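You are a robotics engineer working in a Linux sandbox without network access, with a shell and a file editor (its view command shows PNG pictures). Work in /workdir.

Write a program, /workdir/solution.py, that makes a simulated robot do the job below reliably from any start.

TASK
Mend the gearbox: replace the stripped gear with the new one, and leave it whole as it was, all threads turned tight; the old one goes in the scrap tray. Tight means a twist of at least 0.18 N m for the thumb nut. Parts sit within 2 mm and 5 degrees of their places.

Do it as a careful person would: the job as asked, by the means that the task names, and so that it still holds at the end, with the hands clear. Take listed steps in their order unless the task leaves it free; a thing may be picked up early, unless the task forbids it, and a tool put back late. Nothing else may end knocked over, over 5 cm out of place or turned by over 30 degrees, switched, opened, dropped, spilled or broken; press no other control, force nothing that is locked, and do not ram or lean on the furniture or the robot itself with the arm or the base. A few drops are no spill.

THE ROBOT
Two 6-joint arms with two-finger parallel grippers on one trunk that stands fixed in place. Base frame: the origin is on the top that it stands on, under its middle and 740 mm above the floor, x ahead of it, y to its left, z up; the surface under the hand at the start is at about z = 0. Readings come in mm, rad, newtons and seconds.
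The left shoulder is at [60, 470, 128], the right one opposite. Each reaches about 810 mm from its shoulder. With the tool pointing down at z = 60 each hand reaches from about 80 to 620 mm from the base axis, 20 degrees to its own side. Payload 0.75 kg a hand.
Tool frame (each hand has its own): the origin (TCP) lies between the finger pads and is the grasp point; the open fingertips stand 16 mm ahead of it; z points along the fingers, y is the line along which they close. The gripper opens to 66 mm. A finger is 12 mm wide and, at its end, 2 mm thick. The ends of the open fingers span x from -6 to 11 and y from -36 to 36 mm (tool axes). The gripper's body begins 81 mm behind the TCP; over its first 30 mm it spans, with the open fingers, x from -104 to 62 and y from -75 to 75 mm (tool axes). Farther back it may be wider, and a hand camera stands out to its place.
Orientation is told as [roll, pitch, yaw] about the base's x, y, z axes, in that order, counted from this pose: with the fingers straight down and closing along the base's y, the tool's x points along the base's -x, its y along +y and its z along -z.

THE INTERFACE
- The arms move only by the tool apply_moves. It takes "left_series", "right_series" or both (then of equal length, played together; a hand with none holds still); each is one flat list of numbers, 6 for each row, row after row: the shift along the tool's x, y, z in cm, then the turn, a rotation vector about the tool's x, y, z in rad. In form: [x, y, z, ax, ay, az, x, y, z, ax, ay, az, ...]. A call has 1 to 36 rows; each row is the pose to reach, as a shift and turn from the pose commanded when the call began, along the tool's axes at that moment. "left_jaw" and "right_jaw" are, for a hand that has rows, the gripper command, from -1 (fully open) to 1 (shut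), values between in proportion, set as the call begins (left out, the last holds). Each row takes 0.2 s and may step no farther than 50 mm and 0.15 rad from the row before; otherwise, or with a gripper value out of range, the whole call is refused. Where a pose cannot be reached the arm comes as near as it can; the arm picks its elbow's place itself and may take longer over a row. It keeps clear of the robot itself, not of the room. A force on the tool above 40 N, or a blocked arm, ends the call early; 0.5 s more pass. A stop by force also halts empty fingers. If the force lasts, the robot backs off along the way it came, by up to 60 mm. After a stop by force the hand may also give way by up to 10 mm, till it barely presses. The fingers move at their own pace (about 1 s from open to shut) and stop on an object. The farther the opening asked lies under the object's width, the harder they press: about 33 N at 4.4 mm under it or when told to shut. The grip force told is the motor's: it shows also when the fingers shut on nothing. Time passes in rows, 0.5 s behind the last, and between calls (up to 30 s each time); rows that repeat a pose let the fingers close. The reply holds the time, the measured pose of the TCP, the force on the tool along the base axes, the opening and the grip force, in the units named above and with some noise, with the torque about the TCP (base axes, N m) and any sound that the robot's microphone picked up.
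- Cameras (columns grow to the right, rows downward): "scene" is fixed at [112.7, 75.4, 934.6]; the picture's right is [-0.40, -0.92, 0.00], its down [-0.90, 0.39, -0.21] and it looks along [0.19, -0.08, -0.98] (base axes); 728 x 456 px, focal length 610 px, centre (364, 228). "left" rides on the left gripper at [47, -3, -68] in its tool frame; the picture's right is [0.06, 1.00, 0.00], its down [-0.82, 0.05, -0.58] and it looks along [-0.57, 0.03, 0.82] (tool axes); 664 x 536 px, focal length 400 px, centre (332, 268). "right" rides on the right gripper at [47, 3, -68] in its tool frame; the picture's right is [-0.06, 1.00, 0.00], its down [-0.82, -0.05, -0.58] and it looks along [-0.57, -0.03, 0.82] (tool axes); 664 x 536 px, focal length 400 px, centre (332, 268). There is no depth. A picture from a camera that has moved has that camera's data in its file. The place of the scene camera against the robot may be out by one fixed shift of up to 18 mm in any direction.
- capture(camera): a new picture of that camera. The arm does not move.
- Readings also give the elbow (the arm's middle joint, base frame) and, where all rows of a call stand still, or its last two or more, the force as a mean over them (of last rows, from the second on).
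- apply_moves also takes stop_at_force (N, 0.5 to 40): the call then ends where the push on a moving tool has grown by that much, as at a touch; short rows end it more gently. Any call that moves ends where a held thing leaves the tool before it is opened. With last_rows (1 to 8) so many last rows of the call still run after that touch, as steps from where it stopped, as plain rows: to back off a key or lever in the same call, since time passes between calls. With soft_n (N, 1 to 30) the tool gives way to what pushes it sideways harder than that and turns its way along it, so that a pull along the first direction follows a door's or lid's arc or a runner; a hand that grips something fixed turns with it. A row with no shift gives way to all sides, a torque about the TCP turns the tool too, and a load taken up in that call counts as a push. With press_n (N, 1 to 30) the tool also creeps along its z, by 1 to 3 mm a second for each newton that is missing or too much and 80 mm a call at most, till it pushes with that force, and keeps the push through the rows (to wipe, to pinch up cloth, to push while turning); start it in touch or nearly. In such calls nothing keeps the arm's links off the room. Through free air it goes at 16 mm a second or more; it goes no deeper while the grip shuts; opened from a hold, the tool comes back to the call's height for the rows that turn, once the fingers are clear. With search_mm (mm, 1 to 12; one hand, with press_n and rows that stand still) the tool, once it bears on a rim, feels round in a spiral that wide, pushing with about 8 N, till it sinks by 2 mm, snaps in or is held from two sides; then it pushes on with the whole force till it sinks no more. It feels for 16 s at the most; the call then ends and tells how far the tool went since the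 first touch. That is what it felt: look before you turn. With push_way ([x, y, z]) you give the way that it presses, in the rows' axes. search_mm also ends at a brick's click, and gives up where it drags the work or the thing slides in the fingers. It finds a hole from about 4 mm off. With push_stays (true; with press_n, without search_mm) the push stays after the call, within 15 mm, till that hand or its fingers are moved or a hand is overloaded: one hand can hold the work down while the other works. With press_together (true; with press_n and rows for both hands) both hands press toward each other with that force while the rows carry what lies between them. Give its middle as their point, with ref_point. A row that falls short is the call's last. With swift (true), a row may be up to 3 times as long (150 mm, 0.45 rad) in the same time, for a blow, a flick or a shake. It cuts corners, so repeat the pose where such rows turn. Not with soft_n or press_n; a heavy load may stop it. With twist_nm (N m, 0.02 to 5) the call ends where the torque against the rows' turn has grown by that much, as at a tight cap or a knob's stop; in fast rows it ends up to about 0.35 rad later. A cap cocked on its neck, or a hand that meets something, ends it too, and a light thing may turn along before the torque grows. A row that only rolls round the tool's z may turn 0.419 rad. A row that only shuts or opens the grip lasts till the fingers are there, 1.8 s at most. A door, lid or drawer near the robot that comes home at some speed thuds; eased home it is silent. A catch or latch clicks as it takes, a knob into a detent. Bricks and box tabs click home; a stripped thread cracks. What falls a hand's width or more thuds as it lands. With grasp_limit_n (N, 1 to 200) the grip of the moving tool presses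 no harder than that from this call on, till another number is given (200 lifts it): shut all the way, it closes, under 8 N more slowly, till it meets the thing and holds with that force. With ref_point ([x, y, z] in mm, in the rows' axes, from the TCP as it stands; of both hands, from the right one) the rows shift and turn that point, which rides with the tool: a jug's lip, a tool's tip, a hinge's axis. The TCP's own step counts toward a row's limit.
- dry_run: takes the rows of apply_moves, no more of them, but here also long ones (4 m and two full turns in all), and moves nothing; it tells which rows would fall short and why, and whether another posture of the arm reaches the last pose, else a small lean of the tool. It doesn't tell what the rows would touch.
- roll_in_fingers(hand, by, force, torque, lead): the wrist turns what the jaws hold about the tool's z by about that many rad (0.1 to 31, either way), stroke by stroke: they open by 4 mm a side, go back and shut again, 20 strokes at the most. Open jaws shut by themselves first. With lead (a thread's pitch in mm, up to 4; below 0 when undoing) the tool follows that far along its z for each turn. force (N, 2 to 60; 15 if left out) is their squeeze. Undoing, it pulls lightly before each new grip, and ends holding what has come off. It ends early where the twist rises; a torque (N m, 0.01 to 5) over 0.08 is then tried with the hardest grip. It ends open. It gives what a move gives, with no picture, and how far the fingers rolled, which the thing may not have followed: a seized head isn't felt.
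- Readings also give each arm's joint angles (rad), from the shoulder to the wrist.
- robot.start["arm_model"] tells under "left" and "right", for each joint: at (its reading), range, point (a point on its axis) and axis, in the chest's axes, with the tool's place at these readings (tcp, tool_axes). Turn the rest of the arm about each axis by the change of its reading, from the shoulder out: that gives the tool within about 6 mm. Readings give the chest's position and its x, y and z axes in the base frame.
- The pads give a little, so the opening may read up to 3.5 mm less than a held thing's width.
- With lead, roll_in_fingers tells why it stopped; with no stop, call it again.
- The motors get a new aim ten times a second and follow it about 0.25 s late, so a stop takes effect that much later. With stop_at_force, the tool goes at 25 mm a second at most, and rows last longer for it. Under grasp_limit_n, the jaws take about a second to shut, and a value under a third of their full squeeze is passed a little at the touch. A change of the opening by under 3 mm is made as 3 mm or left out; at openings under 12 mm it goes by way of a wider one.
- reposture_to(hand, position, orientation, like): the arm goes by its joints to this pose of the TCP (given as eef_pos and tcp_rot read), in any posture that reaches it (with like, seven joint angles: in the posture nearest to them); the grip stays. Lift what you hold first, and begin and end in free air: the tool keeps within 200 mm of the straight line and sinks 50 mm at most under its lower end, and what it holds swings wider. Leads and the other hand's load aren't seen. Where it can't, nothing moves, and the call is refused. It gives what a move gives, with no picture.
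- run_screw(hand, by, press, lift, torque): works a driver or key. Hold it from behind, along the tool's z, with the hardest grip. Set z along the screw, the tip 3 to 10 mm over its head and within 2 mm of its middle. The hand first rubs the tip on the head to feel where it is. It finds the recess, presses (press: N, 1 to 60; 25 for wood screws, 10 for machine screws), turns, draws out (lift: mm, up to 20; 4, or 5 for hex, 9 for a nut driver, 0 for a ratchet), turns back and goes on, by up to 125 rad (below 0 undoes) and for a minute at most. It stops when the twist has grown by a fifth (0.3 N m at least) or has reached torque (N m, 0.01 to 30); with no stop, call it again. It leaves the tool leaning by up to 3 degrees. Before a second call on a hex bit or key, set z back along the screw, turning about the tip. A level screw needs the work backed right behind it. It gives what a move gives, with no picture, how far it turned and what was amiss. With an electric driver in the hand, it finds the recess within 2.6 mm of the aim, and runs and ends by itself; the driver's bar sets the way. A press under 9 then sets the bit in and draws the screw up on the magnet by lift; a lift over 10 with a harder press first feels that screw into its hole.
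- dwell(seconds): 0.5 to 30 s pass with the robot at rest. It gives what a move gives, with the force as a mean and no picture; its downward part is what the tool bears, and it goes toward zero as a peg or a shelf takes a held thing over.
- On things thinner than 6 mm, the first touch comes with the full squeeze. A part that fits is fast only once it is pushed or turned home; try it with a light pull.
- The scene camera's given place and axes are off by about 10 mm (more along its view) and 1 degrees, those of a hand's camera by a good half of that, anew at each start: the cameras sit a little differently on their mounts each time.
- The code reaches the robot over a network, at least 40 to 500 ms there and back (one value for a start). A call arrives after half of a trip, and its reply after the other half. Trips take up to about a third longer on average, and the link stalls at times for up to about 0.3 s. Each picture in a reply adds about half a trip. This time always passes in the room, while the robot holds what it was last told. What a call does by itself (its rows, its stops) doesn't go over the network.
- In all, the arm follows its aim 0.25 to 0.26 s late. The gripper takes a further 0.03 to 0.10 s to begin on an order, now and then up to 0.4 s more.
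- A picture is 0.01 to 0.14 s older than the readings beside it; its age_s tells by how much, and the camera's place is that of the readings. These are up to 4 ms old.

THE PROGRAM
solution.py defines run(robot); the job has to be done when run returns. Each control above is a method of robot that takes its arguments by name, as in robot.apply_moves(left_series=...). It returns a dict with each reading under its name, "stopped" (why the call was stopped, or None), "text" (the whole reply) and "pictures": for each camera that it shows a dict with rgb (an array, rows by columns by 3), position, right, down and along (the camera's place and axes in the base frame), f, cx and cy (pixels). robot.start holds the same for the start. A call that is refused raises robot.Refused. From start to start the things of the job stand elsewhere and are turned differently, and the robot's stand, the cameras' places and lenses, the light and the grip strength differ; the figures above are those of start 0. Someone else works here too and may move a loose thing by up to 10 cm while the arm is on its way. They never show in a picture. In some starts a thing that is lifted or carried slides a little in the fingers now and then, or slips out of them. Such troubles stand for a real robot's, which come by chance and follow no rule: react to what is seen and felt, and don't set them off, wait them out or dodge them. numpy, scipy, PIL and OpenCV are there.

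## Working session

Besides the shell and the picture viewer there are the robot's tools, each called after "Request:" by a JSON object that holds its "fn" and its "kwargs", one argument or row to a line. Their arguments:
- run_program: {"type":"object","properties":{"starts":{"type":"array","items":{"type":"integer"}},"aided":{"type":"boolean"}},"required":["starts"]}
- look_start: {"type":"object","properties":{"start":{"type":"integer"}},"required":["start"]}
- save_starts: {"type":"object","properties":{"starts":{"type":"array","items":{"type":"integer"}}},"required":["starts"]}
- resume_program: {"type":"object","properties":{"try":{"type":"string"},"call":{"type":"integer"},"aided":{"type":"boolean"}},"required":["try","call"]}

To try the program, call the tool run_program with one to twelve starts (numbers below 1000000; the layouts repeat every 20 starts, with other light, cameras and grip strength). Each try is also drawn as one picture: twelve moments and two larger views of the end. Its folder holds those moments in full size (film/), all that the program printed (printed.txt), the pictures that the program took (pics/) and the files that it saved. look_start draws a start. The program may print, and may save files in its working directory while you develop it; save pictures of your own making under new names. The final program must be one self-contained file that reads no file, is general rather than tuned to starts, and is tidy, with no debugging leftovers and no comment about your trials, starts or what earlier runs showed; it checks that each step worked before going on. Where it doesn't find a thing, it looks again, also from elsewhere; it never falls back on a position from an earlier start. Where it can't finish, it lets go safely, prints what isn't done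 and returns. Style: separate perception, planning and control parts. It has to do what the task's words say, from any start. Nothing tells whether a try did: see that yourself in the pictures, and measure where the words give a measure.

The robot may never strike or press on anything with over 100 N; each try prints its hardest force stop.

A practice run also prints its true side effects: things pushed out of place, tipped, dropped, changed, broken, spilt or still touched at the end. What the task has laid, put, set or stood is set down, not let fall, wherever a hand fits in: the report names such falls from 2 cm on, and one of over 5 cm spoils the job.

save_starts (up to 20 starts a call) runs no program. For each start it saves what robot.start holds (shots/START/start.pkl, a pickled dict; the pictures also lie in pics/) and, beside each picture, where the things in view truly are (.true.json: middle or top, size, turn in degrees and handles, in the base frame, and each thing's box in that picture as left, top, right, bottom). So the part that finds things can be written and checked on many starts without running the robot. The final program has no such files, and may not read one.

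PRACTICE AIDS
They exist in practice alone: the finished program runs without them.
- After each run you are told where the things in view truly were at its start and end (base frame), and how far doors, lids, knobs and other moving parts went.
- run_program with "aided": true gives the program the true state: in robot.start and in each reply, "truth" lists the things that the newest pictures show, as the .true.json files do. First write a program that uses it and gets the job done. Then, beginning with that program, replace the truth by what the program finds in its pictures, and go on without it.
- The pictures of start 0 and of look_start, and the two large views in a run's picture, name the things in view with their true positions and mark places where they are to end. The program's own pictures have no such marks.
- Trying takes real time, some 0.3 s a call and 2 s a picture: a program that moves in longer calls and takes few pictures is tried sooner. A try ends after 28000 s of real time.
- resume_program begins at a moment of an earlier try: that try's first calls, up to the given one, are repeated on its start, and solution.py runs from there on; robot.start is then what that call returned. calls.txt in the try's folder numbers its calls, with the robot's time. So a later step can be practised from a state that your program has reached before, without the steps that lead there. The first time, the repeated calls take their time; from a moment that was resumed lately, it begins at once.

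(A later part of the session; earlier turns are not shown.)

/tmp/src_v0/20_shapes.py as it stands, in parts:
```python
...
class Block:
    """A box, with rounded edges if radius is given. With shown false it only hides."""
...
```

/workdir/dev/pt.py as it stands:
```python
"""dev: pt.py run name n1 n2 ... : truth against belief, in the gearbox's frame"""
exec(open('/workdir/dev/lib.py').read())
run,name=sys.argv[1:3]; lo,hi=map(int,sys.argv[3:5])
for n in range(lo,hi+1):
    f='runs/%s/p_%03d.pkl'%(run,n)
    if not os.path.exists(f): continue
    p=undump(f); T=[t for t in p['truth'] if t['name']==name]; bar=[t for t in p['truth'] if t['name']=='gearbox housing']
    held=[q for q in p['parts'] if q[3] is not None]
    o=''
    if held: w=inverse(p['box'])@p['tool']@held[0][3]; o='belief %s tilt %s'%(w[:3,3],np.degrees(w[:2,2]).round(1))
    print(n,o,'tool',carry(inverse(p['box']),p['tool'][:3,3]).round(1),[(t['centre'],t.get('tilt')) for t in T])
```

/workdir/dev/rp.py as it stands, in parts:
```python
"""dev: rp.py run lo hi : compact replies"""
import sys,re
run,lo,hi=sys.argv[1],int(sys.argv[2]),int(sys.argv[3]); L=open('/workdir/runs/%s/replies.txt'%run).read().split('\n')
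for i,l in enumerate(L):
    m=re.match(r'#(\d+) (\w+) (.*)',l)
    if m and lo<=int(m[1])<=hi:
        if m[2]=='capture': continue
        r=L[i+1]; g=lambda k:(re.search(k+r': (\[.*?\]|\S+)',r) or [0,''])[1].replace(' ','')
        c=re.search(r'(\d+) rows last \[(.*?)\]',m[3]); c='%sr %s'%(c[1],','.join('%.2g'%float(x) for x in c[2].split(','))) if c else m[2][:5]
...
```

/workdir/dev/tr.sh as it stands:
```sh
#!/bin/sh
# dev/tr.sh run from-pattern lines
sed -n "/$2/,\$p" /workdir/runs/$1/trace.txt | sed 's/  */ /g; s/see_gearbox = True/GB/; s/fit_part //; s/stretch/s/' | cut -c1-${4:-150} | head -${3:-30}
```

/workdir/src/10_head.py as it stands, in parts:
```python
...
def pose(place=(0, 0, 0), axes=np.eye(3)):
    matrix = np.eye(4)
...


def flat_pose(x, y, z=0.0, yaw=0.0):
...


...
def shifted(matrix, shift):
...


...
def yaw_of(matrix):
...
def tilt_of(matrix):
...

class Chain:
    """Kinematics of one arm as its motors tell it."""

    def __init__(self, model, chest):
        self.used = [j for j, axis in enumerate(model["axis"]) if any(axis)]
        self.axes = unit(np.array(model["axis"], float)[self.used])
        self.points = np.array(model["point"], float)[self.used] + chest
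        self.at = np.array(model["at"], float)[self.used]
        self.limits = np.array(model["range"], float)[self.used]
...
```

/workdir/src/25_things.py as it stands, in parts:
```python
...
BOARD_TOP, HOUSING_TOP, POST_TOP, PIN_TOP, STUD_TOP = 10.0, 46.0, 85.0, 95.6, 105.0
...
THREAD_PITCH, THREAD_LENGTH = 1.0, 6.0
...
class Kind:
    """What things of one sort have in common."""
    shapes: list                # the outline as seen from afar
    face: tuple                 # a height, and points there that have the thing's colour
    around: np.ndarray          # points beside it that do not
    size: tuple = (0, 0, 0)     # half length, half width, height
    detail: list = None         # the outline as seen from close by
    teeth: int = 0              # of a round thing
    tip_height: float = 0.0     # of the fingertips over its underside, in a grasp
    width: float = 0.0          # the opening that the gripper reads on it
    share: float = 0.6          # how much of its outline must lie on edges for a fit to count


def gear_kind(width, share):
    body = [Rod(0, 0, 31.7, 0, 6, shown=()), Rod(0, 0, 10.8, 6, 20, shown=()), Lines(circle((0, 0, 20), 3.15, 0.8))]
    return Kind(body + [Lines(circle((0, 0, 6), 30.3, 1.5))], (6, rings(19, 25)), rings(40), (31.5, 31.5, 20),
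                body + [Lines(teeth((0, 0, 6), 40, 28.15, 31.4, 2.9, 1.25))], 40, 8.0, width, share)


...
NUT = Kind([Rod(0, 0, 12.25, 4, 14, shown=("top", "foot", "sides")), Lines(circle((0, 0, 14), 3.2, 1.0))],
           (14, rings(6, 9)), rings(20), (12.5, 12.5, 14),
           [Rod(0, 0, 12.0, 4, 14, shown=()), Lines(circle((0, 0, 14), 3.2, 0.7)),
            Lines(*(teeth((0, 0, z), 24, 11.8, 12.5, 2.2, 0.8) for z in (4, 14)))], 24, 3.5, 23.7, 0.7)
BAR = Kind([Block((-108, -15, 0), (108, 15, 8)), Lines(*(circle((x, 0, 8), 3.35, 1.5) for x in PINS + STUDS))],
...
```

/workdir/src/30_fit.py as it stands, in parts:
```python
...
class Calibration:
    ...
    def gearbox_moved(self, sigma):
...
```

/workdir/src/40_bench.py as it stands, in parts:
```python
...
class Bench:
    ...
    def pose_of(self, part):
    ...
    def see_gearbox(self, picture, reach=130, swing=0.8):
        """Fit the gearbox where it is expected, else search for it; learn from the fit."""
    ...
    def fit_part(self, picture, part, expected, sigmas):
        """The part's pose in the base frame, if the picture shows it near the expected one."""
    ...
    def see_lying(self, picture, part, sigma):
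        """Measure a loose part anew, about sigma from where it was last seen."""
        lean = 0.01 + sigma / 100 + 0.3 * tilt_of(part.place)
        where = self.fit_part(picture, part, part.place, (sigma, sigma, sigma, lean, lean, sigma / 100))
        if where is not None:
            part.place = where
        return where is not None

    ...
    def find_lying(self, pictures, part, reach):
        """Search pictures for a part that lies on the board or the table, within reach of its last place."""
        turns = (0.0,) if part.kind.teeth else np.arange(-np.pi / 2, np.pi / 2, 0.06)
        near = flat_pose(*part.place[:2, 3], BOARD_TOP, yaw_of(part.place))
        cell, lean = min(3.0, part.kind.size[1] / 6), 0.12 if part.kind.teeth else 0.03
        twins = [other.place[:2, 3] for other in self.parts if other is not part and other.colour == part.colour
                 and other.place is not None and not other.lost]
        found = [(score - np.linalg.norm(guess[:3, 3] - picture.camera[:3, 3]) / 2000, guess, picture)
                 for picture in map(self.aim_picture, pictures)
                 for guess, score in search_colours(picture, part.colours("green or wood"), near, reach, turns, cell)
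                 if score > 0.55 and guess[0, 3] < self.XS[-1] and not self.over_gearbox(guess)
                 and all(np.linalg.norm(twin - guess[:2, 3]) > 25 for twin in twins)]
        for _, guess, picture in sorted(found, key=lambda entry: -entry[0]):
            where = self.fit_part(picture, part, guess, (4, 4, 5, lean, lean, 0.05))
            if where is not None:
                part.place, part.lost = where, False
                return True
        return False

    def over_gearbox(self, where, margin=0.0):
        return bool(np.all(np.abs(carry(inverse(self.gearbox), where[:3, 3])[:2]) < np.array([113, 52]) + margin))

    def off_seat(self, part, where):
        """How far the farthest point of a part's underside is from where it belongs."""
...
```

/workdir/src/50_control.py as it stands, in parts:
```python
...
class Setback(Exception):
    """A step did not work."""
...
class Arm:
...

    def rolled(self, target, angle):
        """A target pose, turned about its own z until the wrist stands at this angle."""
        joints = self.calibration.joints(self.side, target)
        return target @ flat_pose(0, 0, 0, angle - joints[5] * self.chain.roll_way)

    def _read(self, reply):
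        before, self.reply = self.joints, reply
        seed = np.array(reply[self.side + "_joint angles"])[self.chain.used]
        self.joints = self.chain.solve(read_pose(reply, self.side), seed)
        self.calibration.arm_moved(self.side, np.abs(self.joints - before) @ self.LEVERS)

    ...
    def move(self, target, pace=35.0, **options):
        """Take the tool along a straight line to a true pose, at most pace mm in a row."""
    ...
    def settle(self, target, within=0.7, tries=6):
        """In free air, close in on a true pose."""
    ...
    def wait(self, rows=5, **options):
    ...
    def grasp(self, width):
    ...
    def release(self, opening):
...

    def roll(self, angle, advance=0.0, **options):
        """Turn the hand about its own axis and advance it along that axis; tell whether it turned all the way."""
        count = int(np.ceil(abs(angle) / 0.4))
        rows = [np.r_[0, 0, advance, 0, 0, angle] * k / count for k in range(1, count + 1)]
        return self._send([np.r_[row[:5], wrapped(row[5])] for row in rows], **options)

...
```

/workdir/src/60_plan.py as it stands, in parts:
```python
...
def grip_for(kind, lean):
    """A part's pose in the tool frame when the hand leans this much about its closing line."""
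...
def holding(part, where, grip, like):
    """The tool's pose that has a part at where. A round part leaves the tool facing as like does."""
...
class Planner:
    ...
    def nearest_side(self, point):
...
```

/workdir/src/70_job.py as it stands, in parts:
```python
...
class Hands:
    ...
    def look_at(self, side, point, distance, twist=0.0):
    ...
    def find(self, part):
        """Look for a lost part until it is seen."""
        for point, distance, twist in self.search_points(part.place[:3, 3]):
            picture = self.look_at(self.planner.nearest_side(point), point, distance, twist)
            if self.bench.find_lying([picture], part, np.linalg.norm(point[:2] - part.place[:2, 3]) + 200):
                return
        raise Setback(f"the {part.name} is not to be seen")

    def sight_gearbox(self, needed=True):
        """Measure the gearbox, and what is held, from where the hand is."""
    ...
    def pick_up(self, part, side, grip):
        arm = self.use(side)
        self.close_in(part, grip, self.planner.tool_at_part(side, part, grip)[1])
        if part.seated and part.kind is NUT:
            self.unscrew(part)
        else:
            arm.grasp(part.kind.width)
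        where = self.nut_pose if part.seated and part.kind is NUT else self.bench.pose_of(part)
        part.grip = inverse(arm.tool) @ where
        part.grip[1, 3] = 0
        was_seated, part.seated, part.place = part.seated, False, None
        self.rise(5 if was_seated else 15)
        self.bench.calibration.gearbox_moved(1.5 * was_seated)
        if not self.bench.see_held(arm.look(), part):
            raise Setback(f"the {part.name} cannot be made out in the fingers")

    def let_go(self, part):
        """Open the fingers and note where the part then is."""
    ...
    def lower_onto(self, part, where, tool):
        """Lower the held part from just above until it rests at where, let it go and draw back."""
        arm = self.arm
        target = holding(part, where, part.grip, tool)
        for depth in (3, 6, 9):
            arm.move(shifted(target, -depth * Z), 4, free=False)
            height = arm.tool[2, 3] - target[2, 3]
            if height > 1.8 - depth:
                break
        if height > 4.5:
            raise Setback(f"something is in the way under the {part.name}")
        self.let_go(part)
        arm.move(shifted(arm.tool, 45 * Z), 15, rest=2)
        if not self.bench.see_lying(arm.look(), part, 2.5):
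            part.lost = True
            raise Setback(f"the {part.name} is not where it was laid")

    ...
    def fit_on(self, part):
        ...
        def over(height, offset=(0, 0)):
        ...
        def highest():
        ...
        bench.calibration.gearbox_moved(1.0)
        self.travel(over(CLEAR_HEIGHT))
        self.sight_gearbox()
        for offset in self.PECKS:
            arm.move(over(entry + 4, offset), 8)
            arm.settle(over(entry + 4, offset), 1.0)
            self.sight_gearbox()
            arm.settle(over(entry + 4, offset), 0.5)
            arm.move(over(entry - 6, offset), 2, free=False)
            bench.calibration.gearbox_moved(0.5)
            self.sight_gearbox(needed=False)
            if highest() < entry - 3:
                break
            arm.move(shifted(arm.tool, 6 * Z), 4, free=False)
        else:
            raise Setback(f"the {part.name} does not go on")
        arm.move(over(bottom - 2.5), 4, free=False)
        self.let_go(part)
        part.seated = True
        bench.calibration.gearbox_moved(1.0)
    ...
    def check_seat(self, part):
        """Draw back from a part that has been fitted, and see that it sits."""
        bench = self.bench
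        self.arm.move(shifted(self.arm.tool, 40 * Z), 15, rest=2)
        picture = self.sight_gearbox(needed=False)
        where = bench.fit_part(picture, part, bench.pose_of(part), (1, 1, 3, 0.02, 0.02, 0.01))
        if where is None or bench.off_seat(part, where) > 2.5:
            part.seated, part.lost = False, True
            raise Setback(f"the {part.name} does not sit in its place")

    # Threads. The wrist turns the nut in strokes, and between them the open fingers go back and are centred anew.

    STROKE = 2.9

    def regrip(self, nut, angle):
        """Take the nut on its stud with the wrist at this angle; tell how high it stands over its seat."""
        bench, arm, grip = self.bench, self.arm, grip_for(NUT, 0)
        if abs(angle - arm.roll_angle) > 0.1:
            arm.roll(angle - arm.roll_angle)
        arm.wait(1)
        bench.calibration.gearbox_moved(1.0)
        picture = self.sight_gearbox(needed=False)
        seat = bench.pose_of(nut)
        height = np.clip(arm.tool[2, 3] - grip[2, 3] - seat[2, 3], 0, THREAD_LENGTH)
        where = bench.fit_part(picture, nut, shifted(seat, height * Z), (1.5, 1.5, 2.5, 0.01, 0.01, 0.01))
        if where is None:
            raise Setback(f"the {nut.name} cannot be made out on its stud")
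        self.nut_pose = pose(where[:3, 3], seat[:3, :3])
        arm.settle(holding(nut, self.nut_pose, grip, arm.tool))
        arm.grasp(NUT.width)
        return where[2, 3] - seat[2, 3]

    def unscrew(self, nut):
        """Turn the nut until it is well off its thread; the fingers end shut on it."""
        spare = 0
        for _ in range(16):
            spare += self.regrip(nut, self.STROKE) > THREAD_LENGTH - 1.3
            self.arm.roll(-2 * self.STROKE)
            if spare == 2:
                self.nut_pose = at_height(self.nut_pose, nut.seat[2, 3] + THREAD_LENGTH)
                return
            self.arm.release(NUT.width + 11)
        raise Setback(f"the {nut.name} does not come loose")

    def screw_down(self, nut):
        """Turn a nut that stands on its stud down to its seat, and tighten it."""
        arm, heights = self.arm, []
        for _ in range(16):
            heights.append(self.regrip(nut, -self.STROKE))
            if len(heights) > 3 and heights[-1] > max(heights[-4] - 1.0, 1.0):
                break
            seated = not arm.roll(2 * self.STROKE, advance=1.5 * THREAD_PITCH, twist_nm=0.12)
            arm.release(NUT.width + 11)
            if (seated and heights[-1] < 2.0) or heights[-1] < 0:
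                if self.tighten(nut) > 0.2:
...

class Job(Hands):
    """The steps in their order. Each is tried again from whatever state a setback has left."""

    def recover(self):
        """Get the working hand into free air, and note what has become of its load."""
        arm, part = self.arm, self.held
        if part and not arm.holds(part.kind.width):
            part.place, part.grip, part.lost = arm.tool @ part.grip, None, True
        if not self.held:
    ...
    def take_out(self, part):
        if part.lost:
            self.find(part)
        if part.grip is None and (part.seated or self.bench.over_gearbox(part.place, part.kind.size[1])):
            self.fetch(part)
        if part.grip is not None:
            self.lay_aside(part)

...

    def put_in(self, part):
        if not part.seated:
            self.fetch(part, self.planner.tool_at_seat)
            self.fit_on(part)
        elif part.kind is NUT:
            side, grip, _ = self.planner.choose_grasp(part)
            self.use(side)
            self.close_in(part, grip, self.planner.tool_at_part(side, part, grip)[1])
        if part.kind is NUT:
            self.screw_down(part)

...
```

```bash
cd /workdir
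python3 - <<'E'
p='src/25_things.py'; s=open(p).read()
s=s.replace("""    share: float = 0.6          # how much of its outline must lie on edges for a fit to count
""","""    share: float = 0.6          # how much of its outline must lie on edges for a fit to count
    lean: float = 0.03          # how far it may well lean where it lies
""")
s=s.replace("8.0, width, share)","8.0, width, share, 0.12)").replace("24, 3.5, 23.7, 0.7)","24, 3.5, 23.7, 0.7, 0.004)")
open(p,'w').write(s)

p='src/40_bench.py'; s=open(p).read()
s=s.replace("""        lean = 0.01 + sigma / 100 + 0.3 * tilt_of(part.place)
        where = self.fit_part(picture, part, part.place, (sigma, sigma, sigma, lean, lean, sigma / 100))
""","""        lean = min(0.01 + sigma / 100, part.kind.lean) + 0.3 * tilt_of(part.place)
        where = self.fit_part(picture, part, part.place, (sigma, sigma, sigma, lean, lean, sigma / 100))
""")
s=s.replace("""        cell, lean = min(3.0, part.kind.size[1] / 6), 0.12 if part.kind.teeth else 0.03
""","""        cell, lean = min(3.0, part.kind.size[1] / 6), part.kind.lean
""")
s=s.replace("""    def over_gearbox(self""",'''    def see_seated(self, picture, part):
        """Whether the part is in its place in the gearbox; a nut may stand anywhere along its thread."""
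        seat, play = self.gearbox @ part.seat, THREAD_LENGTH / 2 * (part.kind is NUT)
        where = self.fit_part(picture, part, shifted(seat, play * Z), (1, 1, 3, 0.02, 0.02, 0.01))
        return where is not None and self.off_seat(part, shifted(where, -play * Z)) < 2.5 + play

    def over_gearbox(self''')
open(p,'w').write(s)

p='src/50_control.py'; s=open(p).read()
s=s.replace("""    def roll(self, angle, advance=0.0, **options):""","""    def roll(self, angle, advance=0.0, pace=0.4, **options):""").replace("abs(angle) / 0.4))","abs(angle) / pace))")
a=s.index("    def rolled(self"); b=s.index("    def _read(self")
s=s[:a]+s[b:]
open(p,'w').write(s)

p='src/70_job.py'; s=open(p).read()
s=s.replace("""            picture = self.look_at(self.planner.nearest_side(point), point, distance, twist)
            if self.bench.find_lying(""","""            picture = self.look_at(self.planner.nearest_side(point), point, distance, twist)
            if part.seat is not None and self.bench.over_gearbox(pose(point), 60) and self.bench.see_gearbox(picture):
                if self.bench.see_seated(picture, part):
                    part.seated, part.place, part.lost = True, None, False
                    return
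            if self.bench.find_lying(""")
s=s.replace("""        if part.seated and part.kind is NUT:
            self.unscrew(part)
        else:
            arm.grasp(part.kind.width)
        where = self.nut_pose if part.seated and part.kind is NUT else self.bench.pose_of(part)
""","""        if part.seated and part.kind is NUT:
            where = self.unscrew(part)
        else:
            arm.grasp(part.kind.width)
            where = self.bench.pose_of(part)
""")
s=s.replace("""        self.let_go(part)
        arm.move(shifted(arm.tool, 45 * Z), 15, rest=2)
""","""        self.let_go(part)
        part.place = levelled(part.place)
        arm.move(shifted(arm.tool, 45 * Z), 15, rest=2)
""")
s=s.replace("""            arm.move(over(entry - 6, offset), 2, free=False)
""","""            arm.move(over(entry - 8, offset), 2, free=False)
""").replace("if highest() < entry - 3:","if highest() < entry - 4:")
s=s.replace("""        picture = self.sight_gearbox(needed=False)
        where = bench.fit_part(picture, part, bench.pose_of(part), (1, 1, 3, 0.02, 0.02, 0.01))
        if where is None or bench.off_seat(part, where) > 2.5:
""","""        if not self.bench.see_seated(self.sight_gearbox(needed=False), part):
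""").replace('''        """Draw back from a part that has been fitted, and see that it sits."""
        bench = self.bench
''','''        """Draw back from a part that has been fitted, and see that it sits."""
''')
a=s.index("    def regrip(self"); b=s.index("class Job(Hands)")
s=s[:a]+'''    def regrip(self, nut, angle):
        """Take the nut on its stud with the wrist at this angle; tell how high it stands over its seat."""
        bench, arm, grip = self.bench, self.arm, grip_for(NUT, 0)
        if abs(angle - arm.roll_angle) > 0.1:
            arm.roll(angle - arm.roll_angle)
        arm.wait(1)
        bench.calibration.gearbox_moved(1.0)
        picture = self.sight_gearbox(needed=False)
        seat = bench.pose_of(nut)
        where = bench.fit_part(picture, nut, shifted(seat, THREAD_LENGTH / 2 * Z), (1.5, 1.5, 3, 0.01, 0.01, 0.01))
        if where is None:
            nut.seated, nut.place, nut.lost = False, seat, True
            raise Setback(f"the {nut.name} cannot be made out on its stud")
        arm.settle(holding(nut, levelled(where), grip, arm.tool))
        arm.grasp(NUT.width)
        return where[2, 3] - seat[2, 3]

    def unscrew(self, nut):
        """Turn the nut until it is well off its thread, and tell its pose; the fingers end shut on it."""
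        spare = 0
        for _ in range(16):
            spare += self.regrip(nut, self.STROKE) > THREAD_LENGTH - 1.3
            self.arm.roll(-2 * self.STROKE)
            if spare == 2:
                return shifted(self.bench.pose_of(nut), THREAD_LENGTH * Z)
            self.arm.release(NUT.width + 11)
        raise Setback(f"the {nut.name} does not come loose")

    def screw_down(self, nut):
        """Turn a nut that stands on its stud down to its seat, slowly toward the end, and tighten it."""
        arm, heights = self.arm, []
        for _ in range(16):
            heights.append(self.regrip(nut, -self.STROKE))
            if len(heights) > 3 and heights[-1] > max(heights[-4] - 1.0, 1.0):
                break
            near = heights[-1] < 2 * THREAD_PITCH
            stopped = not arm.roll(2 * self.STROKE, 1.5 * THREAD_PITCH, 0.17 if near else 0.4, twist_nm=0.12)
            arm.release(NUT.width + 11)
            if near and (stopped or heights[-1] < 0) and self.tighten(nut) > self.TIGHT:
                return
        raise Setback(f"the {nut.name} does not turn tight")

    def tighten(self, nut):
        """Turn the seated nut on in small steps; tell the twist that it took, less the wrist's own friction."""
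        arm = self.arm

        def twist_after_step():
            arm.roll(0.05)
            return arm.twist

        arm.roll(-self.STROKE - arm.roll_angle)
        friction = np.mean([twist_after_step() for _ in range(7)][1:])
        height = self.regrip(nut, arm.roll_angle)
        twists, best = [0.0] * 3, 0.0
        while best < self.TIGHT + 0.06 and len(twists) < 33:
            twists.append(twist_after_step() - friction)
            best = max(best, np.mean(twists[-3:]))
        arm.release(NUT.width + 16)
        return best if height < 1.5 * THREAD_PITCH else 0.0


'''+s[b:]
s=s.replace("    STROKE = 2.9\n","    STROKE, TIGHT = 2.9, 0.21\n")
s=s.replace("""        if part.grip is None and (part.seated or self.bench.over_gearbox(part.place, part.kind.size[1])):""","""        if part.grip is None and (part.seated or part.place[2, 3] > 2 * BOARD_TOP):""")
s=s.replace("""    def put_in(self, part):
        if not part.seated:""","""    def put_in(self, part):
        if part.lost:
            self.find(part)
        if not part.seated:""")
s=s.replace("""        elif part.kind is NUT:
            side, grip, _ =""","""        elif part.kind is NUT:
            side, grip, _ =""")
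open(p,'w').write(s)

p='src/10_head.py'; s=open(p).read()
s=s.replace("""class Chain:""",'''def levelled(matrix):
    return flat_pose(*matrix[:3, 3], yaw_of(matrix))


class Chain:''')
open(p,'w').write(s)
E
dev/b.sh
```

```text
(no output)
```

Request:
{"fn": "run_program", "kwargs": {
  "starts": [102,103,105,107,110,111,112,116],
  "aided": true
}}

```text
start 102: the program ran to its end; ended at 1795 s after 890 calls; force stops 0; side effects: none; picture: runs/030_start102/film.png
truly, at the start (base frame, mm): gearbox housing middle [324.0, 82.0, 58.0], turned -96.0 degrees; new gear middle [309.0, 336.0, 20.0], turned 76.0 degrees; blue gear middle [309.0, 94.0, 65.0], turned -96.0 degrees; red gear middle [305.0, 55.0, 73.0], turned -96.0 degrees; bridge bar middle [309.0, 94.0, 89.0], turned -96.0 degrees; thumb nut middle [319.0, 187.0, 100.0], turned -96.0 degrees; thumb nut middle [299.0, 0.0, 100.0], turned -96.0 degrees; stripped gear middle [313.0, 132.0, 57.0], turned -96.0 degrees; scrap top [325.0, -168.0, 14.0], turned -90.0 degrees; repair board middle [325.0, 100.0, 9.0], turned -90.0 degrees; scrap tray middle [325.0, -168.0, 23.0], turned -90.0 degrees; gearbox leaflet middle [590.0, 150.0, 133.0], turned -89.0 degrees; orange club t-shirt middle [350.0, 613.0, 39.0], its own corners (two of the hem, then the upper outer ends) [[355.0, 694.0, 6.0], [373.0, 618.0, 5.0], [252.0, 597.0, 5.0], [423.0, 674.0, 7.0]], the middle of its top edge [298.0, 521.0, 6.0], 17% lying open; duster middle [374.0, -421.0, 16.0], its own corners [[296.0, -471.0, 1.0], [269.0, -395.0, 10.0], [463.0, -411.0, 1.0], [377.0, -510.0, 4.0]], 30% lying open
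truly, at the end (base frame, mm): gearbox housing middle [324.0, 81.0, 58.0], turned -96.0 degrees; new gear middle [313.0, 132.0, 57.0], turned 2.0 degrees; blue gear middle [308.0, 93.0, 65.0], turned -79.0 degrees; red gear middle [304.0, 54.0, 73.0], turned -99.0 degrees; bridge bar middle [308.0, 93.0, 89.0], turned -97.0 degrees; thumb nut middle [319.0, 186.0, 100.0], turned 164.0 degrees; thumb nut middle [298.0, -1.0, 100.0], turned -139.0 degrees; stripped gear middle [326.0, -168.0, 24.0], turned -116.0 degrees; scrap top [325.0, -168.0, 14.0], turned -90.0 degrees; duster middle [374.0, -421.0, 16.0], its own corners [[296.0, -471.0, 1.0], [269.0, -395.0, 10.0], [463.0, -411.0, 1.0], [377.0, -510.0, 4.0]], 30% lying open; scrap tray middle [325.0, -168.0, 23.0], turned -90.0 degrees; orange club t-shirt middle [350.0, 613.0, 39.0], its own corners (two of the hem, then the upper outer ends) [[355.0, 694.0, 6.0], [373.0, 618.0, 5.0], [252.0, 597.0, 5.0], [423.0, 674.0, 7.0]], the middle of its top edge [298.0, 521.0, 6.0], 17% lying open; laundry tub middle [340.0, 622.0, 45.0], turned 180.0 degrees; repair board middle [325.0, 100.0, 9.0], turned -90.0 degrees; gearbox leaflet middle [590.0, 150.0, 133.0], turned -89.0 degrees
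Setback: the right nut does not come loose.
real 2308 s

start 103: the program ran to its end; ended at 1243 s after 735 calls; force stops 0; side effects: none; picture: runs/030_start103/film.png
truly, at the start (base frame, mm): gearbox housing middle [342.0, 50.0, 58.0], turned -95.0 degrees; new gear middle [215.0, 221.0, 16.0], turned 95.0 degrees; blue gear middle [326.0, 61.0, 65.0], turned -95.0 degrees; red gear middle [323.0, 22.0, 73.0], turned -95.0 degrees; bridge bar middle [326.0, 61.0, 89.0], turned -95.0 degrees; thumb nut middle [334.0, 155.0, 100.0], turned -95.0 degrees; thumb nut middle [319.0, -33.0, 100.0], turned -95.0 degrees; stripped gear middle [329.0, 100.0, 57.0], turned -95.0 degrees; scrap top [375.0, -218.0, 14.0], turned -90.0 degrees; repair board middle [375.0, 50.0, 9.0], turned -90.0 degrees; scrap tray middle [375.0, -218.0, 23.0], turned -90.0 degrees; gearbox leaflet middle [658.0, 15.0, 133.0], turned -87.0 degrees; orange club t-shirt middle [400.0, 563.0, 39.0], its own corners (two of the hem, then the upper outer ends) [[404.0, 644.0, 6.0], [423.0, 568.0, 5.0], [301.0, 547.0, 5.0], [473.0, 624.0, 7.0]], the middle of its top edge [347.0, 471.0, 6.0], 17% lying open
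truly, at the end (base frame, mm): gearbox housing middle [342.0, 49.0, 58.0], turned -95.0 degrees; new gear middle [330.0, 99.0, 57.0], turned 69.0 degrees; blue gear middle [326.0, 60.0, 65.0], turned -120.0 degrees; red gear middle [323.0, 22.0, 73.0], turned -97.0 degrees; bridge bar middle [327.0, 60.0, 89.0], turned -95.0 degrees; thumb nut middle [334.0, 154.0, 100.0], turned -164.0 degrees; thumb nut middle [319.0, -33.0, 100.0], turned 139.0 degrees; stripped gear middle [377.0, -217.0, 24.0], turned -93.0 degrees; scrap top [375.0, -218.0, 14.0], turned -90.0 degrees; duster middle [425.0, -471.0, 16.0], its own corners [[347.0, -521.0, 1.0], [319.0, -444.0, 10.0], [513.0, -461.0, 1.0], [427.0, -560.0, 4.0]], 30% lying open; scrap tray middle [375.0, -218.0, 23.0], turned -90.0 degrees; orange club t-shirt middle [400.0, 563.0, 39.0], its own corners (two of the hem, then the upper outer ends) [[404.0, 644.0, 6.0], [423.0, 568.0, 5.0], [301.0, 547.0, 5.0], [473.0, 624.0, 7.0]], the middle of its top edge [347.0, 471.0, 6.0], 17% lying open; laundry tub middle [390.0, 572.0, 45.0], turned -180.0 degrees; repair board middle [375.0, 50.0, 9.0], turned -90.0 degrees
real 1785 s

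start 105: the program ran to its end; ended at 1780 s after 876 calls; force stops 0; side effects: none; picture: runs/030_start105/film.png
truly, at the start (base frame, mm): gearbox housing middle [276.0, 66.0, 58.0], turned -104.0 degrees; new gear middle [280.0, 346.0, 20.0], turned -111.0 degrees; blue gear middle [263.0, 80.0, 65.0], turned -104.0 degrees; red gear middle [253.0, 42.0, 73.0], turned -104.0 degrees; bridge bar middle [263.0, 80.0, 89.0], turned -104.0 degrees; thumb nut middle [286.0, 171.0, 100.0], turned -104.0 degrees; thumb nut middle [239.0, -12.0, 100.0], turned -104.0 degrees; stripped gear middle [272.0, 117.0, 57.0], turned -104.0 degrees; scrap top [304.0, -200.0, 14.0], turned -91.0 degrees; scrap tray middle [304.0, -200.0, 23.0], turned -91.0 degrees; repair board middle [311.0, 68.0, 9.0], turned -91.0 degrees; gearbox leaflet middle [586.0, 58.0, 133.0], turned -93.0 degrees; transistor box middle [705.0, -118.0, 444.0], turned -88.0 degrees; fuse box middle [705.0, -6.0, 444.0], turned -92.0 degrees; orange club t-shirt middle [350.0, 563.0, 39.0], its own corners (two of the hem, then the upper outer ends) [[354.0, 644.0, 6.0], [373.0, 568.0, 5.0], [251.0, 547.0, 5.0], [423.0, 624.0, 7.0]], the middle of its top edge [297.0, 471.0, 6.0], 17% lying open
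truly, at the end (base frame, mm): gearbox housing middle [277.0, 66.0, 58.0], turned -104.0 degrees; new gear middle [273.0, 117.0, 57.0], turned 171.0 degrees; blue gear middle [263.0, 80.0, 65.0], turned -111.0 degrees; red gear middle [254.0, 42.0, 73.0], turned -107.0 degrees; bridge bar middle [263.0, 79.0, 89.0], turned -104.0 degrees; thumb nut middle [286.0, 171.0, 100.0], turned 159.0 degrees; thumb nut middle [240.0, -11.0, 100.0], turned -157.0 degrees; stripped gear middle [308.0, -196.0, 24.0], turned -119.0 degrees; scrap top [307.0, -197.0, 14.0], turned -92.0 degrees; duster middle [375.0, -471.0, 16.0], its own corners [[297.0, -521.0, 1.0], [269.0, -444.0, 10.0], [463.0, -461.0, 1.0], [377.0, -560.0, 4.0]], 30% lying open; orange club t-shirt middle [350.0, 563.0, 39.0], its own corners (two of the hem, then the upper outer ends) [[354.0, 644.0, 6.0], [373.0, 568.0, 5.0], [251.0, 547.0, 5.0], [423.0, 624.0, 7.0]], the middle of its top edge [297.0, 471.0, 6.0], 17% lying open; scrap tray middle [307.0, -197.0, 23.0], turned -92.0 degrees; laundry tub middle [340.0, 572.0, 45.0], turned -180.0 degrees; repair board middle [311.0, 69.0, 9.0], turned -91.0 degrees
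Setback: something is in the way under the stripped gear.
Setback: something is in the way under the stripped gear.
Setback: something is in the way under the stripped gear.
Setback: something is in the way under the stripped gear.
Setback: something is in the way under the stripped gear.
real 2359 s

start 107: the program ran to its end; ended at 1164 s after 578 calls; force stops 0; side effects: gb third is still touched; picture: runs/030_start107/film.png
truly, at the start (base frame, mm): gearbox housing middle [330.0, 64.0, 58.0], turned -86.0 degrees; new gear middle [287.0, 315.0, 20.0], turned 165.0 degrees; blue gear middle [313.0, 73.0, 65.0], turned -86.0 degrees; red gear middle [315.0, 34.0, 73.0], turned -86.0 degrees; bridge bar middle [313.0, 73.0, 89.0], turned -86.0 degrees; thumb nut middle [307.0, 167.0, 100.0], turned -86.0 degrees; thumb nut middle [319.0, -21.0, 100.0], turned -86.0 degrees; stripped gear middle [310.0, 112.0, 57.0], turned -86.0 degrees; scrap top [308.0, -218.0, 14.0], turned -93.0 degrees; scrap tray middle [308.0, -218.0, 23.0], turned -93.0 degrees; repair board middle [320.0, 50.0, 9.0], turned -93.0 degrees; gearbox leaflet middle [602.0, 104.0, 133.0], turned -90.0 degrees; duster middle [375.0, -421.0, 16.0], its own corners [[297.0, -471.0, 1.0], [269.0, -394.0, 10.0], [463.0, -411.0, 1.0], [377.0, -510.0, 4.0]], 30% lying open; switch box middle [705.0, 156.0, 444.0], turned -88.0 degrees; spacer box middle [705.0, 268.0, 444.0], turned -91.0 degrees
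truly, at the end (base frame, mm): gearbox housing middle [330.0, 64.0, 57.0], turned -86.0 degrees; new gear middle [311.0, 112.0, 57.0], turned 123.0 degrees; blue gear middle [313.0, 73.0, 65.0], turned -89.0 degrees; red gear middle [256.0, 374.0, 264.0], turned -2.0 degrees; bridge bar middle [147.0, 169.0, 4.0], turned -97.0 degrees; thumb nut middle [232.0, 246.0, 17.0], turned -84.0 degrees; thumb nut middle [334.0, -129.0, 17.0], turned -150.0 degrees; stripped gear middle [309.0, -219.0, 24.0], turned -115.0 degrees; scrap top [308.0, -218.0, 14.0], turned -93.0 degrees; duster middle [375.0, -421.0, 16.0], its own corners [[297.0, -471.0, 1.0], [269.0, -394.0, 10.0], [463.0, -411.0, 1.0], [377.0, -510.0, 4.0]], 30% lying open; scrap tray middle [308.0, -218.0, 23.0], turned -93.0 degrees; orange club t-shirt middle [350.0, 613.0, 39.0], its own corners (two of the hem, then the upper outer ends) [[354.0, 694.0, 6.0], [373.0, 618.0, 5.0], [251.0, 597.0, 5.0], [423.0, 674.0, 7.0]], the middle of its top edge [297.0, 521.0, 6.0], 17% lying open; laundry tub middle [340.0, 622.0, 45.0], turned -180.0 degrees; repair board middle [320.0, 50.0, 9.0], turned -93.0 degrees
Setback: the gearbox was not where it had been.
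Setback: the gearbox was not where it had been.
Setback: the gearbox was not where it had been.
Setback: the gearbox was not where it had been.
Setback: the gearbox was not where it had been.
Setback: the gearbox was not where it had been.
Setback: the gearbox was not where it had been.
Not done: fit the red gear
real 1636 s

start 110: the program ran to its end; ended at 1254 s after 754 calls; force stops 0; side effects: none; picture: runs/030_start110/film.png
truly, at the start (base frame, mm): gearbox housing middle [377.0, 51.0, 58.0], turned -101.0 degrees; new gear middle [326.0, 323.0, 20.0], turned 136.0 degrees; blue gear middle [362.0, 64.0, 65.0], turned -101.0 degrees; red gear middle [355.0, 25.0, 73.0], turned -101.0 degrees; bridge bar middle [362.0, 64.0, 89.0], turned -101.0 degrees; thumb nut middle [380.0, 156.0, 100.0], turned -101.0 degrees; thumb nut middle [345.0, -29.0, 100.0], turned -101.0 degrees; stripped gear middle [370.0, 102.0, 57.0], turned -101.0 degrees; scrap top [385.0, -190.0, 14.0], turned -88.0 degrees; scrap tray middle [385.0, -190.0, 23.0], turned -88.0 degrees; repair board middle [373.0, 78.0, 9.0], turned -88.0 degrees; gearbox leaflet middle [648.0, 77.0, 133.0], turned -91.0 degrees; duster middle [425.0, -471.0, 16.0], its own corners [[347.0, -521.0, 1.0], [319.0, -444.0, 10.0], [513.0, -461.0, 1.0], [427.0, -560.0, 4.0]], 30% lying open
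truly, at the end (base frame, mm): gearbox housing middle [377.0, 51.0, 58.0], turned -101.0 degrees; new gear middle [370.0, 102.0, 57.0], turned 58.0 degrees; blue gear middle [362.0, 64.0, 65.0], turned -104.0 degrees; red gear middle [355.0, 25.0, 73.0], turned -103.0 degrees; bridge bar middle [363.0, 63.0, 89.0], turned -101.0 degrees; thumb nut middle [380.0, 156.0, 100.0], turned 171.0 degrees; thumb nut middle [345.0, -29.0, 100.0], turned 163.0 degrees; stripped gear middle [388.0, -187.0, 24.0], turned -106.0 degrees; scrap top [385.0, -190.0, 14.0], turned -88.0 degrees; duster middle [425.0, -471.0, 16.0], its own corners [[347.0, -521.0, 1.0], [319.0, -444.0, 10.0], [513.0, -461.0, 1.0], [427.0, -560.0, 4.0]], 30% lying open; orange club t-shirt middle [400.0, 563.0, 39.0], its own corners (two of the hem, then the upper outer ends) [[404.0, 644.0, 6.0], [423.0, 568.0, 5.0], [301.0, 547.0, 5.0], [473.0, 624.0, 7.0]], the middle of its top edge [347.0, 471.0, 6.0], 17% lying open; scrap tray middle [385.0, -190.0, 23.0], turned -88.0 degrees; laundry tub middle [390.0, 572.0, 45.0], turned -180.0 degrees; repair board middle [373.0, 78.0, 9.0], turned -88.0 degrees
Setback: the blue gear has been moved.
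Setback: the part slipped out of the fingers.
real 1746 s

start 111: the program ran to its end; ended at 1333 s after 508 calls; force stops 0; side effects: none; picture: runs/030_start111/film.png
truly, at the start (base frame, mm): gearbox housing middle [264.0, -33.0, 58.0], turned -92.0 degrees; new gear middle [170.0, 210.0, 17.0], turned 129.0 degrees; blue gear middle [247.0, -23.0, 65.0], turned -92.0 degrees; red gear middle [246.0, -62.0, 73.0], turned -92.0 degrees; bridge bar middle [247.0, -23.0, 89.0], turned -92.0 degrees; thumb nut middle [250.0, 71.0, 100.0], turned -92.0 degrees; thumb nut middle [244.0, -117.0, 100.0], turned -92.0 degrees; stripped gear middle [249.0, 16.0, 57.0], turned -92.0 degrees; scrap top [312.0, -228.0, 14.0], turned -92.0 degrees; scrap tray middle [312.0, -228.0, 23.0], turned -92.0 degrees; repair board middle [320.0, 40.0, 9.0], turned -92.0 degrees; gearbox leaflet middle [591.0, 96.0, 133.0], turned -90.0 degrees; duster middle [375.0, -471.0, 16.0], its own corners [[297.0, -521.0, 1.0], [269.0, -444.0, 10.0], [463.0, -461.0, 1.0], [377.0, -560.0, 4.0]], 30% lying open
truly, at the end (base frame, mm): gearbox housing middle [264.0, -33.0, 58.0], turned -92.0 degrees; new gear middle [170.0, 210.0, 16.0], turned 129.0 degrees; blue gear middle [247.0, -23.0, 65.0], turned -92.0 degrees; red gear middle [246.0, -62.0, 73.0], turned -92.0 degrees; bridge bar middle [246.0, -25.0, 109.0], turned -92.0 degrees; thumb nut middle [271.0, 179.0, 17.0], turned -123.0 degrees; thumb nut middle [225.0, -223.0, 17.0], turned -175.0 degrees; stripped gear middle [249.0, 16.0, 57.0], turned -92.0 degrees; scrap top [312.0, -228.0, 14.0], turned -92.0 degrees; duster middle [375.0, -471.0, 16.0], its own corners [[297.0, -521.0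, 1.0], [269.0, -444.0, 10.0], [463.0, -461.0, 1.0], [377.0, -560.0, 4.0]], 30% lying open; scrap tray middle [312.0, -228.0, 23.0], turned -92.0 degrees; orange club t-shirt middle [350.0, 563.0, 39.0], its own corners (two of the hem, then the upper outer ends) [[354.0, 644.0, 6.0], [373.0, 568.0, 5.0], [251.0, 547.0, 5.0], [423.0, 624.0, 7.0]], the middle of its top edge [297.0, 471.0, 6.0], 17% lying open; laundry tub middle [340.0, 572.0, 45.0], turned -180.0 degrees; repair board middle [321.0, 40.0, 9.0], turned -92.0 degrees
Setback: the part slipped out of the fingers.
Setback: the part slipped out of the fingers.
Setback: the bar is not to be seen.
Setback: the bar is not to be seen.
Setback: the bar is not to be seen.
Setback: the bar is not to be seen.
Setback: the bar is not to be seen.
Setback: the bar is not to be seen.
Not done: take the bar off
real 2060 s

start 112: the program ran to its end; ended at 1521 s after 723 calls; force stops 0; side effects: none; picture: runs/030_start112/film.png
truly, at the start (base frame, mm): gearbox housing middle [324.0, 47.0, 58.0], turned -84.0 degrees; new gear middle [313.0, 368.0, 20.0], turned -75.0 degrees; blue gear middle [307.0, 55.0, 65.0], turned -84.0 degrees; red gear middle [311.0, 16.0, 73.0], turned -84.0 degrees; bridge bar middle [307.0, 55.0, 89.0], turned -84.0 degrees; thumb nut middle [297.0, 149.0, 100.0], turned -84.0 degrees; thumb nut middle [317.0, -38.0, 100.0], turned -84.0 degrees; stripped gear middle [303.0, 94.0, 57.0], turned -84.0 degrees; scrap top [384.0, -170.0, 14.0], turned -87.0 degrees; scrap tray middle [384.0, -170.0, 23.0], turned -87.0 degrees; repair board middle [372.0, 97.0, 9.0], turned -87.0 degrees; gearbox leaflet middle [639.0, 118.0, 133.0], turned -90.0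 degrees; duster middle [424.0, -421.0, 16.0], its own corners [[346.0, -471.0, 1.0], [319.0, -395.0, 10.0], [513.0, -411.0, 1.0], [427.0, -510.0, 4.0]], 30% lying open
truly, at the end (base frame, mm): gearbox housing middle [325.0, 47.0, 58.0], turned -84.0 degrees; new gear middle [304.0, 94.0, 57.0], turned -137.0 degrees; blue gear middle [308.0, 55.0, 65.0], turned -87.0 degrees; red gear middle [312.0, 16.0, 73.0], turned -89.0 degrees; bridge bar middle [308.0, 56.0, 89.0], turned -84.0 degrees; thumb nut middle [298.0, 149.0, 100.0], turned 174.0 degrees; thumb nut middle [317.0, -38.0, 100.0], turned -156.0 degrees; stripped gear middle [383.0, -171.0, 24.0], turned -115.0 degrees; scrap top [384.0, -170.0, 14.0], turned -87.0 degrees; duster middle [424.0, -421.0, 16.0], its own corners [[346.0, -471.0, 1.0], [319.0, -395.0, 10.0], [513.0, -411.0, 1.0], [427.0, -510.0, 4.0]], 30% lying open; scrap tray middle [384.0, -170.0, 23.0], turned -87.0 degrees; orange club t-shirt middle [400.0, 613.0, 39.0], its own corners (two of the hem, then the upper outer ends) [[405.0, 694.0, 6.0], [423.0, 618.0, 5.0], [302.0, 597.0, 5.0], [473.0, 674.0, 7.0]], the middle of its top edge [348.0, 521.0, 6.0], 17% lying open; laundry tub middle [390.0, 622.0, 45.0], turned 180.0 degrees; repair board middle [372.0, 97.0, 9.0], turned -87.0 degrees
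real 2118 s

start 116: the program ran to its end; ended at 1612 s after 806 calls; force stops 0; side effects: none; picture: runs/030_start116/film.png
truly, at the start (base frame, mm): gearbox housing middle [380.0, 24.0, 58.0], turned -80.0 degrees; new gear middle [339.0, 280.0, 20.0], turned 79.0 degrees; blue gear middle [362.0, 31.0, 65.0], turned -80.0 degrees; red gear middle [369.0, -7.0, 73.0], turned -80.0 degrees; bridge bar middle [362.0, 31.0, 89.0], turned -80.0 degrees; thumb nut middle [346.0, 124.0, 100.0], turned -80.0 degrees; thumb nut middle [379.0, -61.0, 100.0], turned -80.0 degrees; stripped gear middle [356.0, 70.0, 57.0], turned -80.0 degrees; scrap top [384.0, -208.0, 14.0], turned -88.0 degrees; repair board middle [375.0, 59.0, 9.0], turned -88.0 degrees; scrap tray middle [384.0, -208.0, 23.0], turned -88.0 degrees; gearbox leaflet middle [643.0, 36.0, 133.0], turned -91.0 degrees; duster middle [424.0, -471.0, 16.0], its own corners [[346.0, -521.0, 1.0], [319.0, -445.0, 10.0], [513.0, -461.0, 1.0], [427.0, -560.0, 4.0]], 30% lying open
truly, at the end (base frame, mm): gearbox housing middle [381.0, 24.0, 58.0], turned -80.0 degrees; new gear middle [356.0, 69.0, 57.0], turned 43.0 degrees; blue gear middle [363.0, 31.0, 65.0], turned -82.0 degrees; red gear middle [369.0, -8.0, 73.0], turned -83.0 degrees; bridge bar middle [363.0, 31.0, 89.0], turned -80.0 degrees; thumb nut middle [346.0, 123.0, 100.0], turned 159.0 degrees; thumb nut middle [379.0, -62.0, 100.0], turned -76.0 degrees; stripped gear middle [385.0, -208.0, 24.0], turned -115.0 degrees; scrap top [385.0, -208.0, 14.0], turned -88.0 degrees; duster middle [424.0, -471.0, 16.0], its own corners [[346.0, -521.0, 1.0], [319.0, -445.0, 10.0], [513.0, -461.0, 1.0], [427.0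, -560.0, 4.0]], 30% lying open; scrap tray middle [385.0, -208.0, 23.0], turned -88.0 degrees; orange club t-shirt middle [400.0, 563.0, 39.0], its own corners (two of the hem, then the upper outer ends) [[405.0, 644.0, 6.0], [423.0, 568.0, 5.0], [302.0, 547.0, 5.0], [473.0, 624.0, 7.0]], the middle of its top edge [348.0, 471.0, 6.0], 17% lying open; laundry tub middle [390.0, 572.0, 45.0], turned 180.0 degrees; repair board middle [375.0, 59.0, 9.0], turned -88.0 degrees
real 2078 s
```

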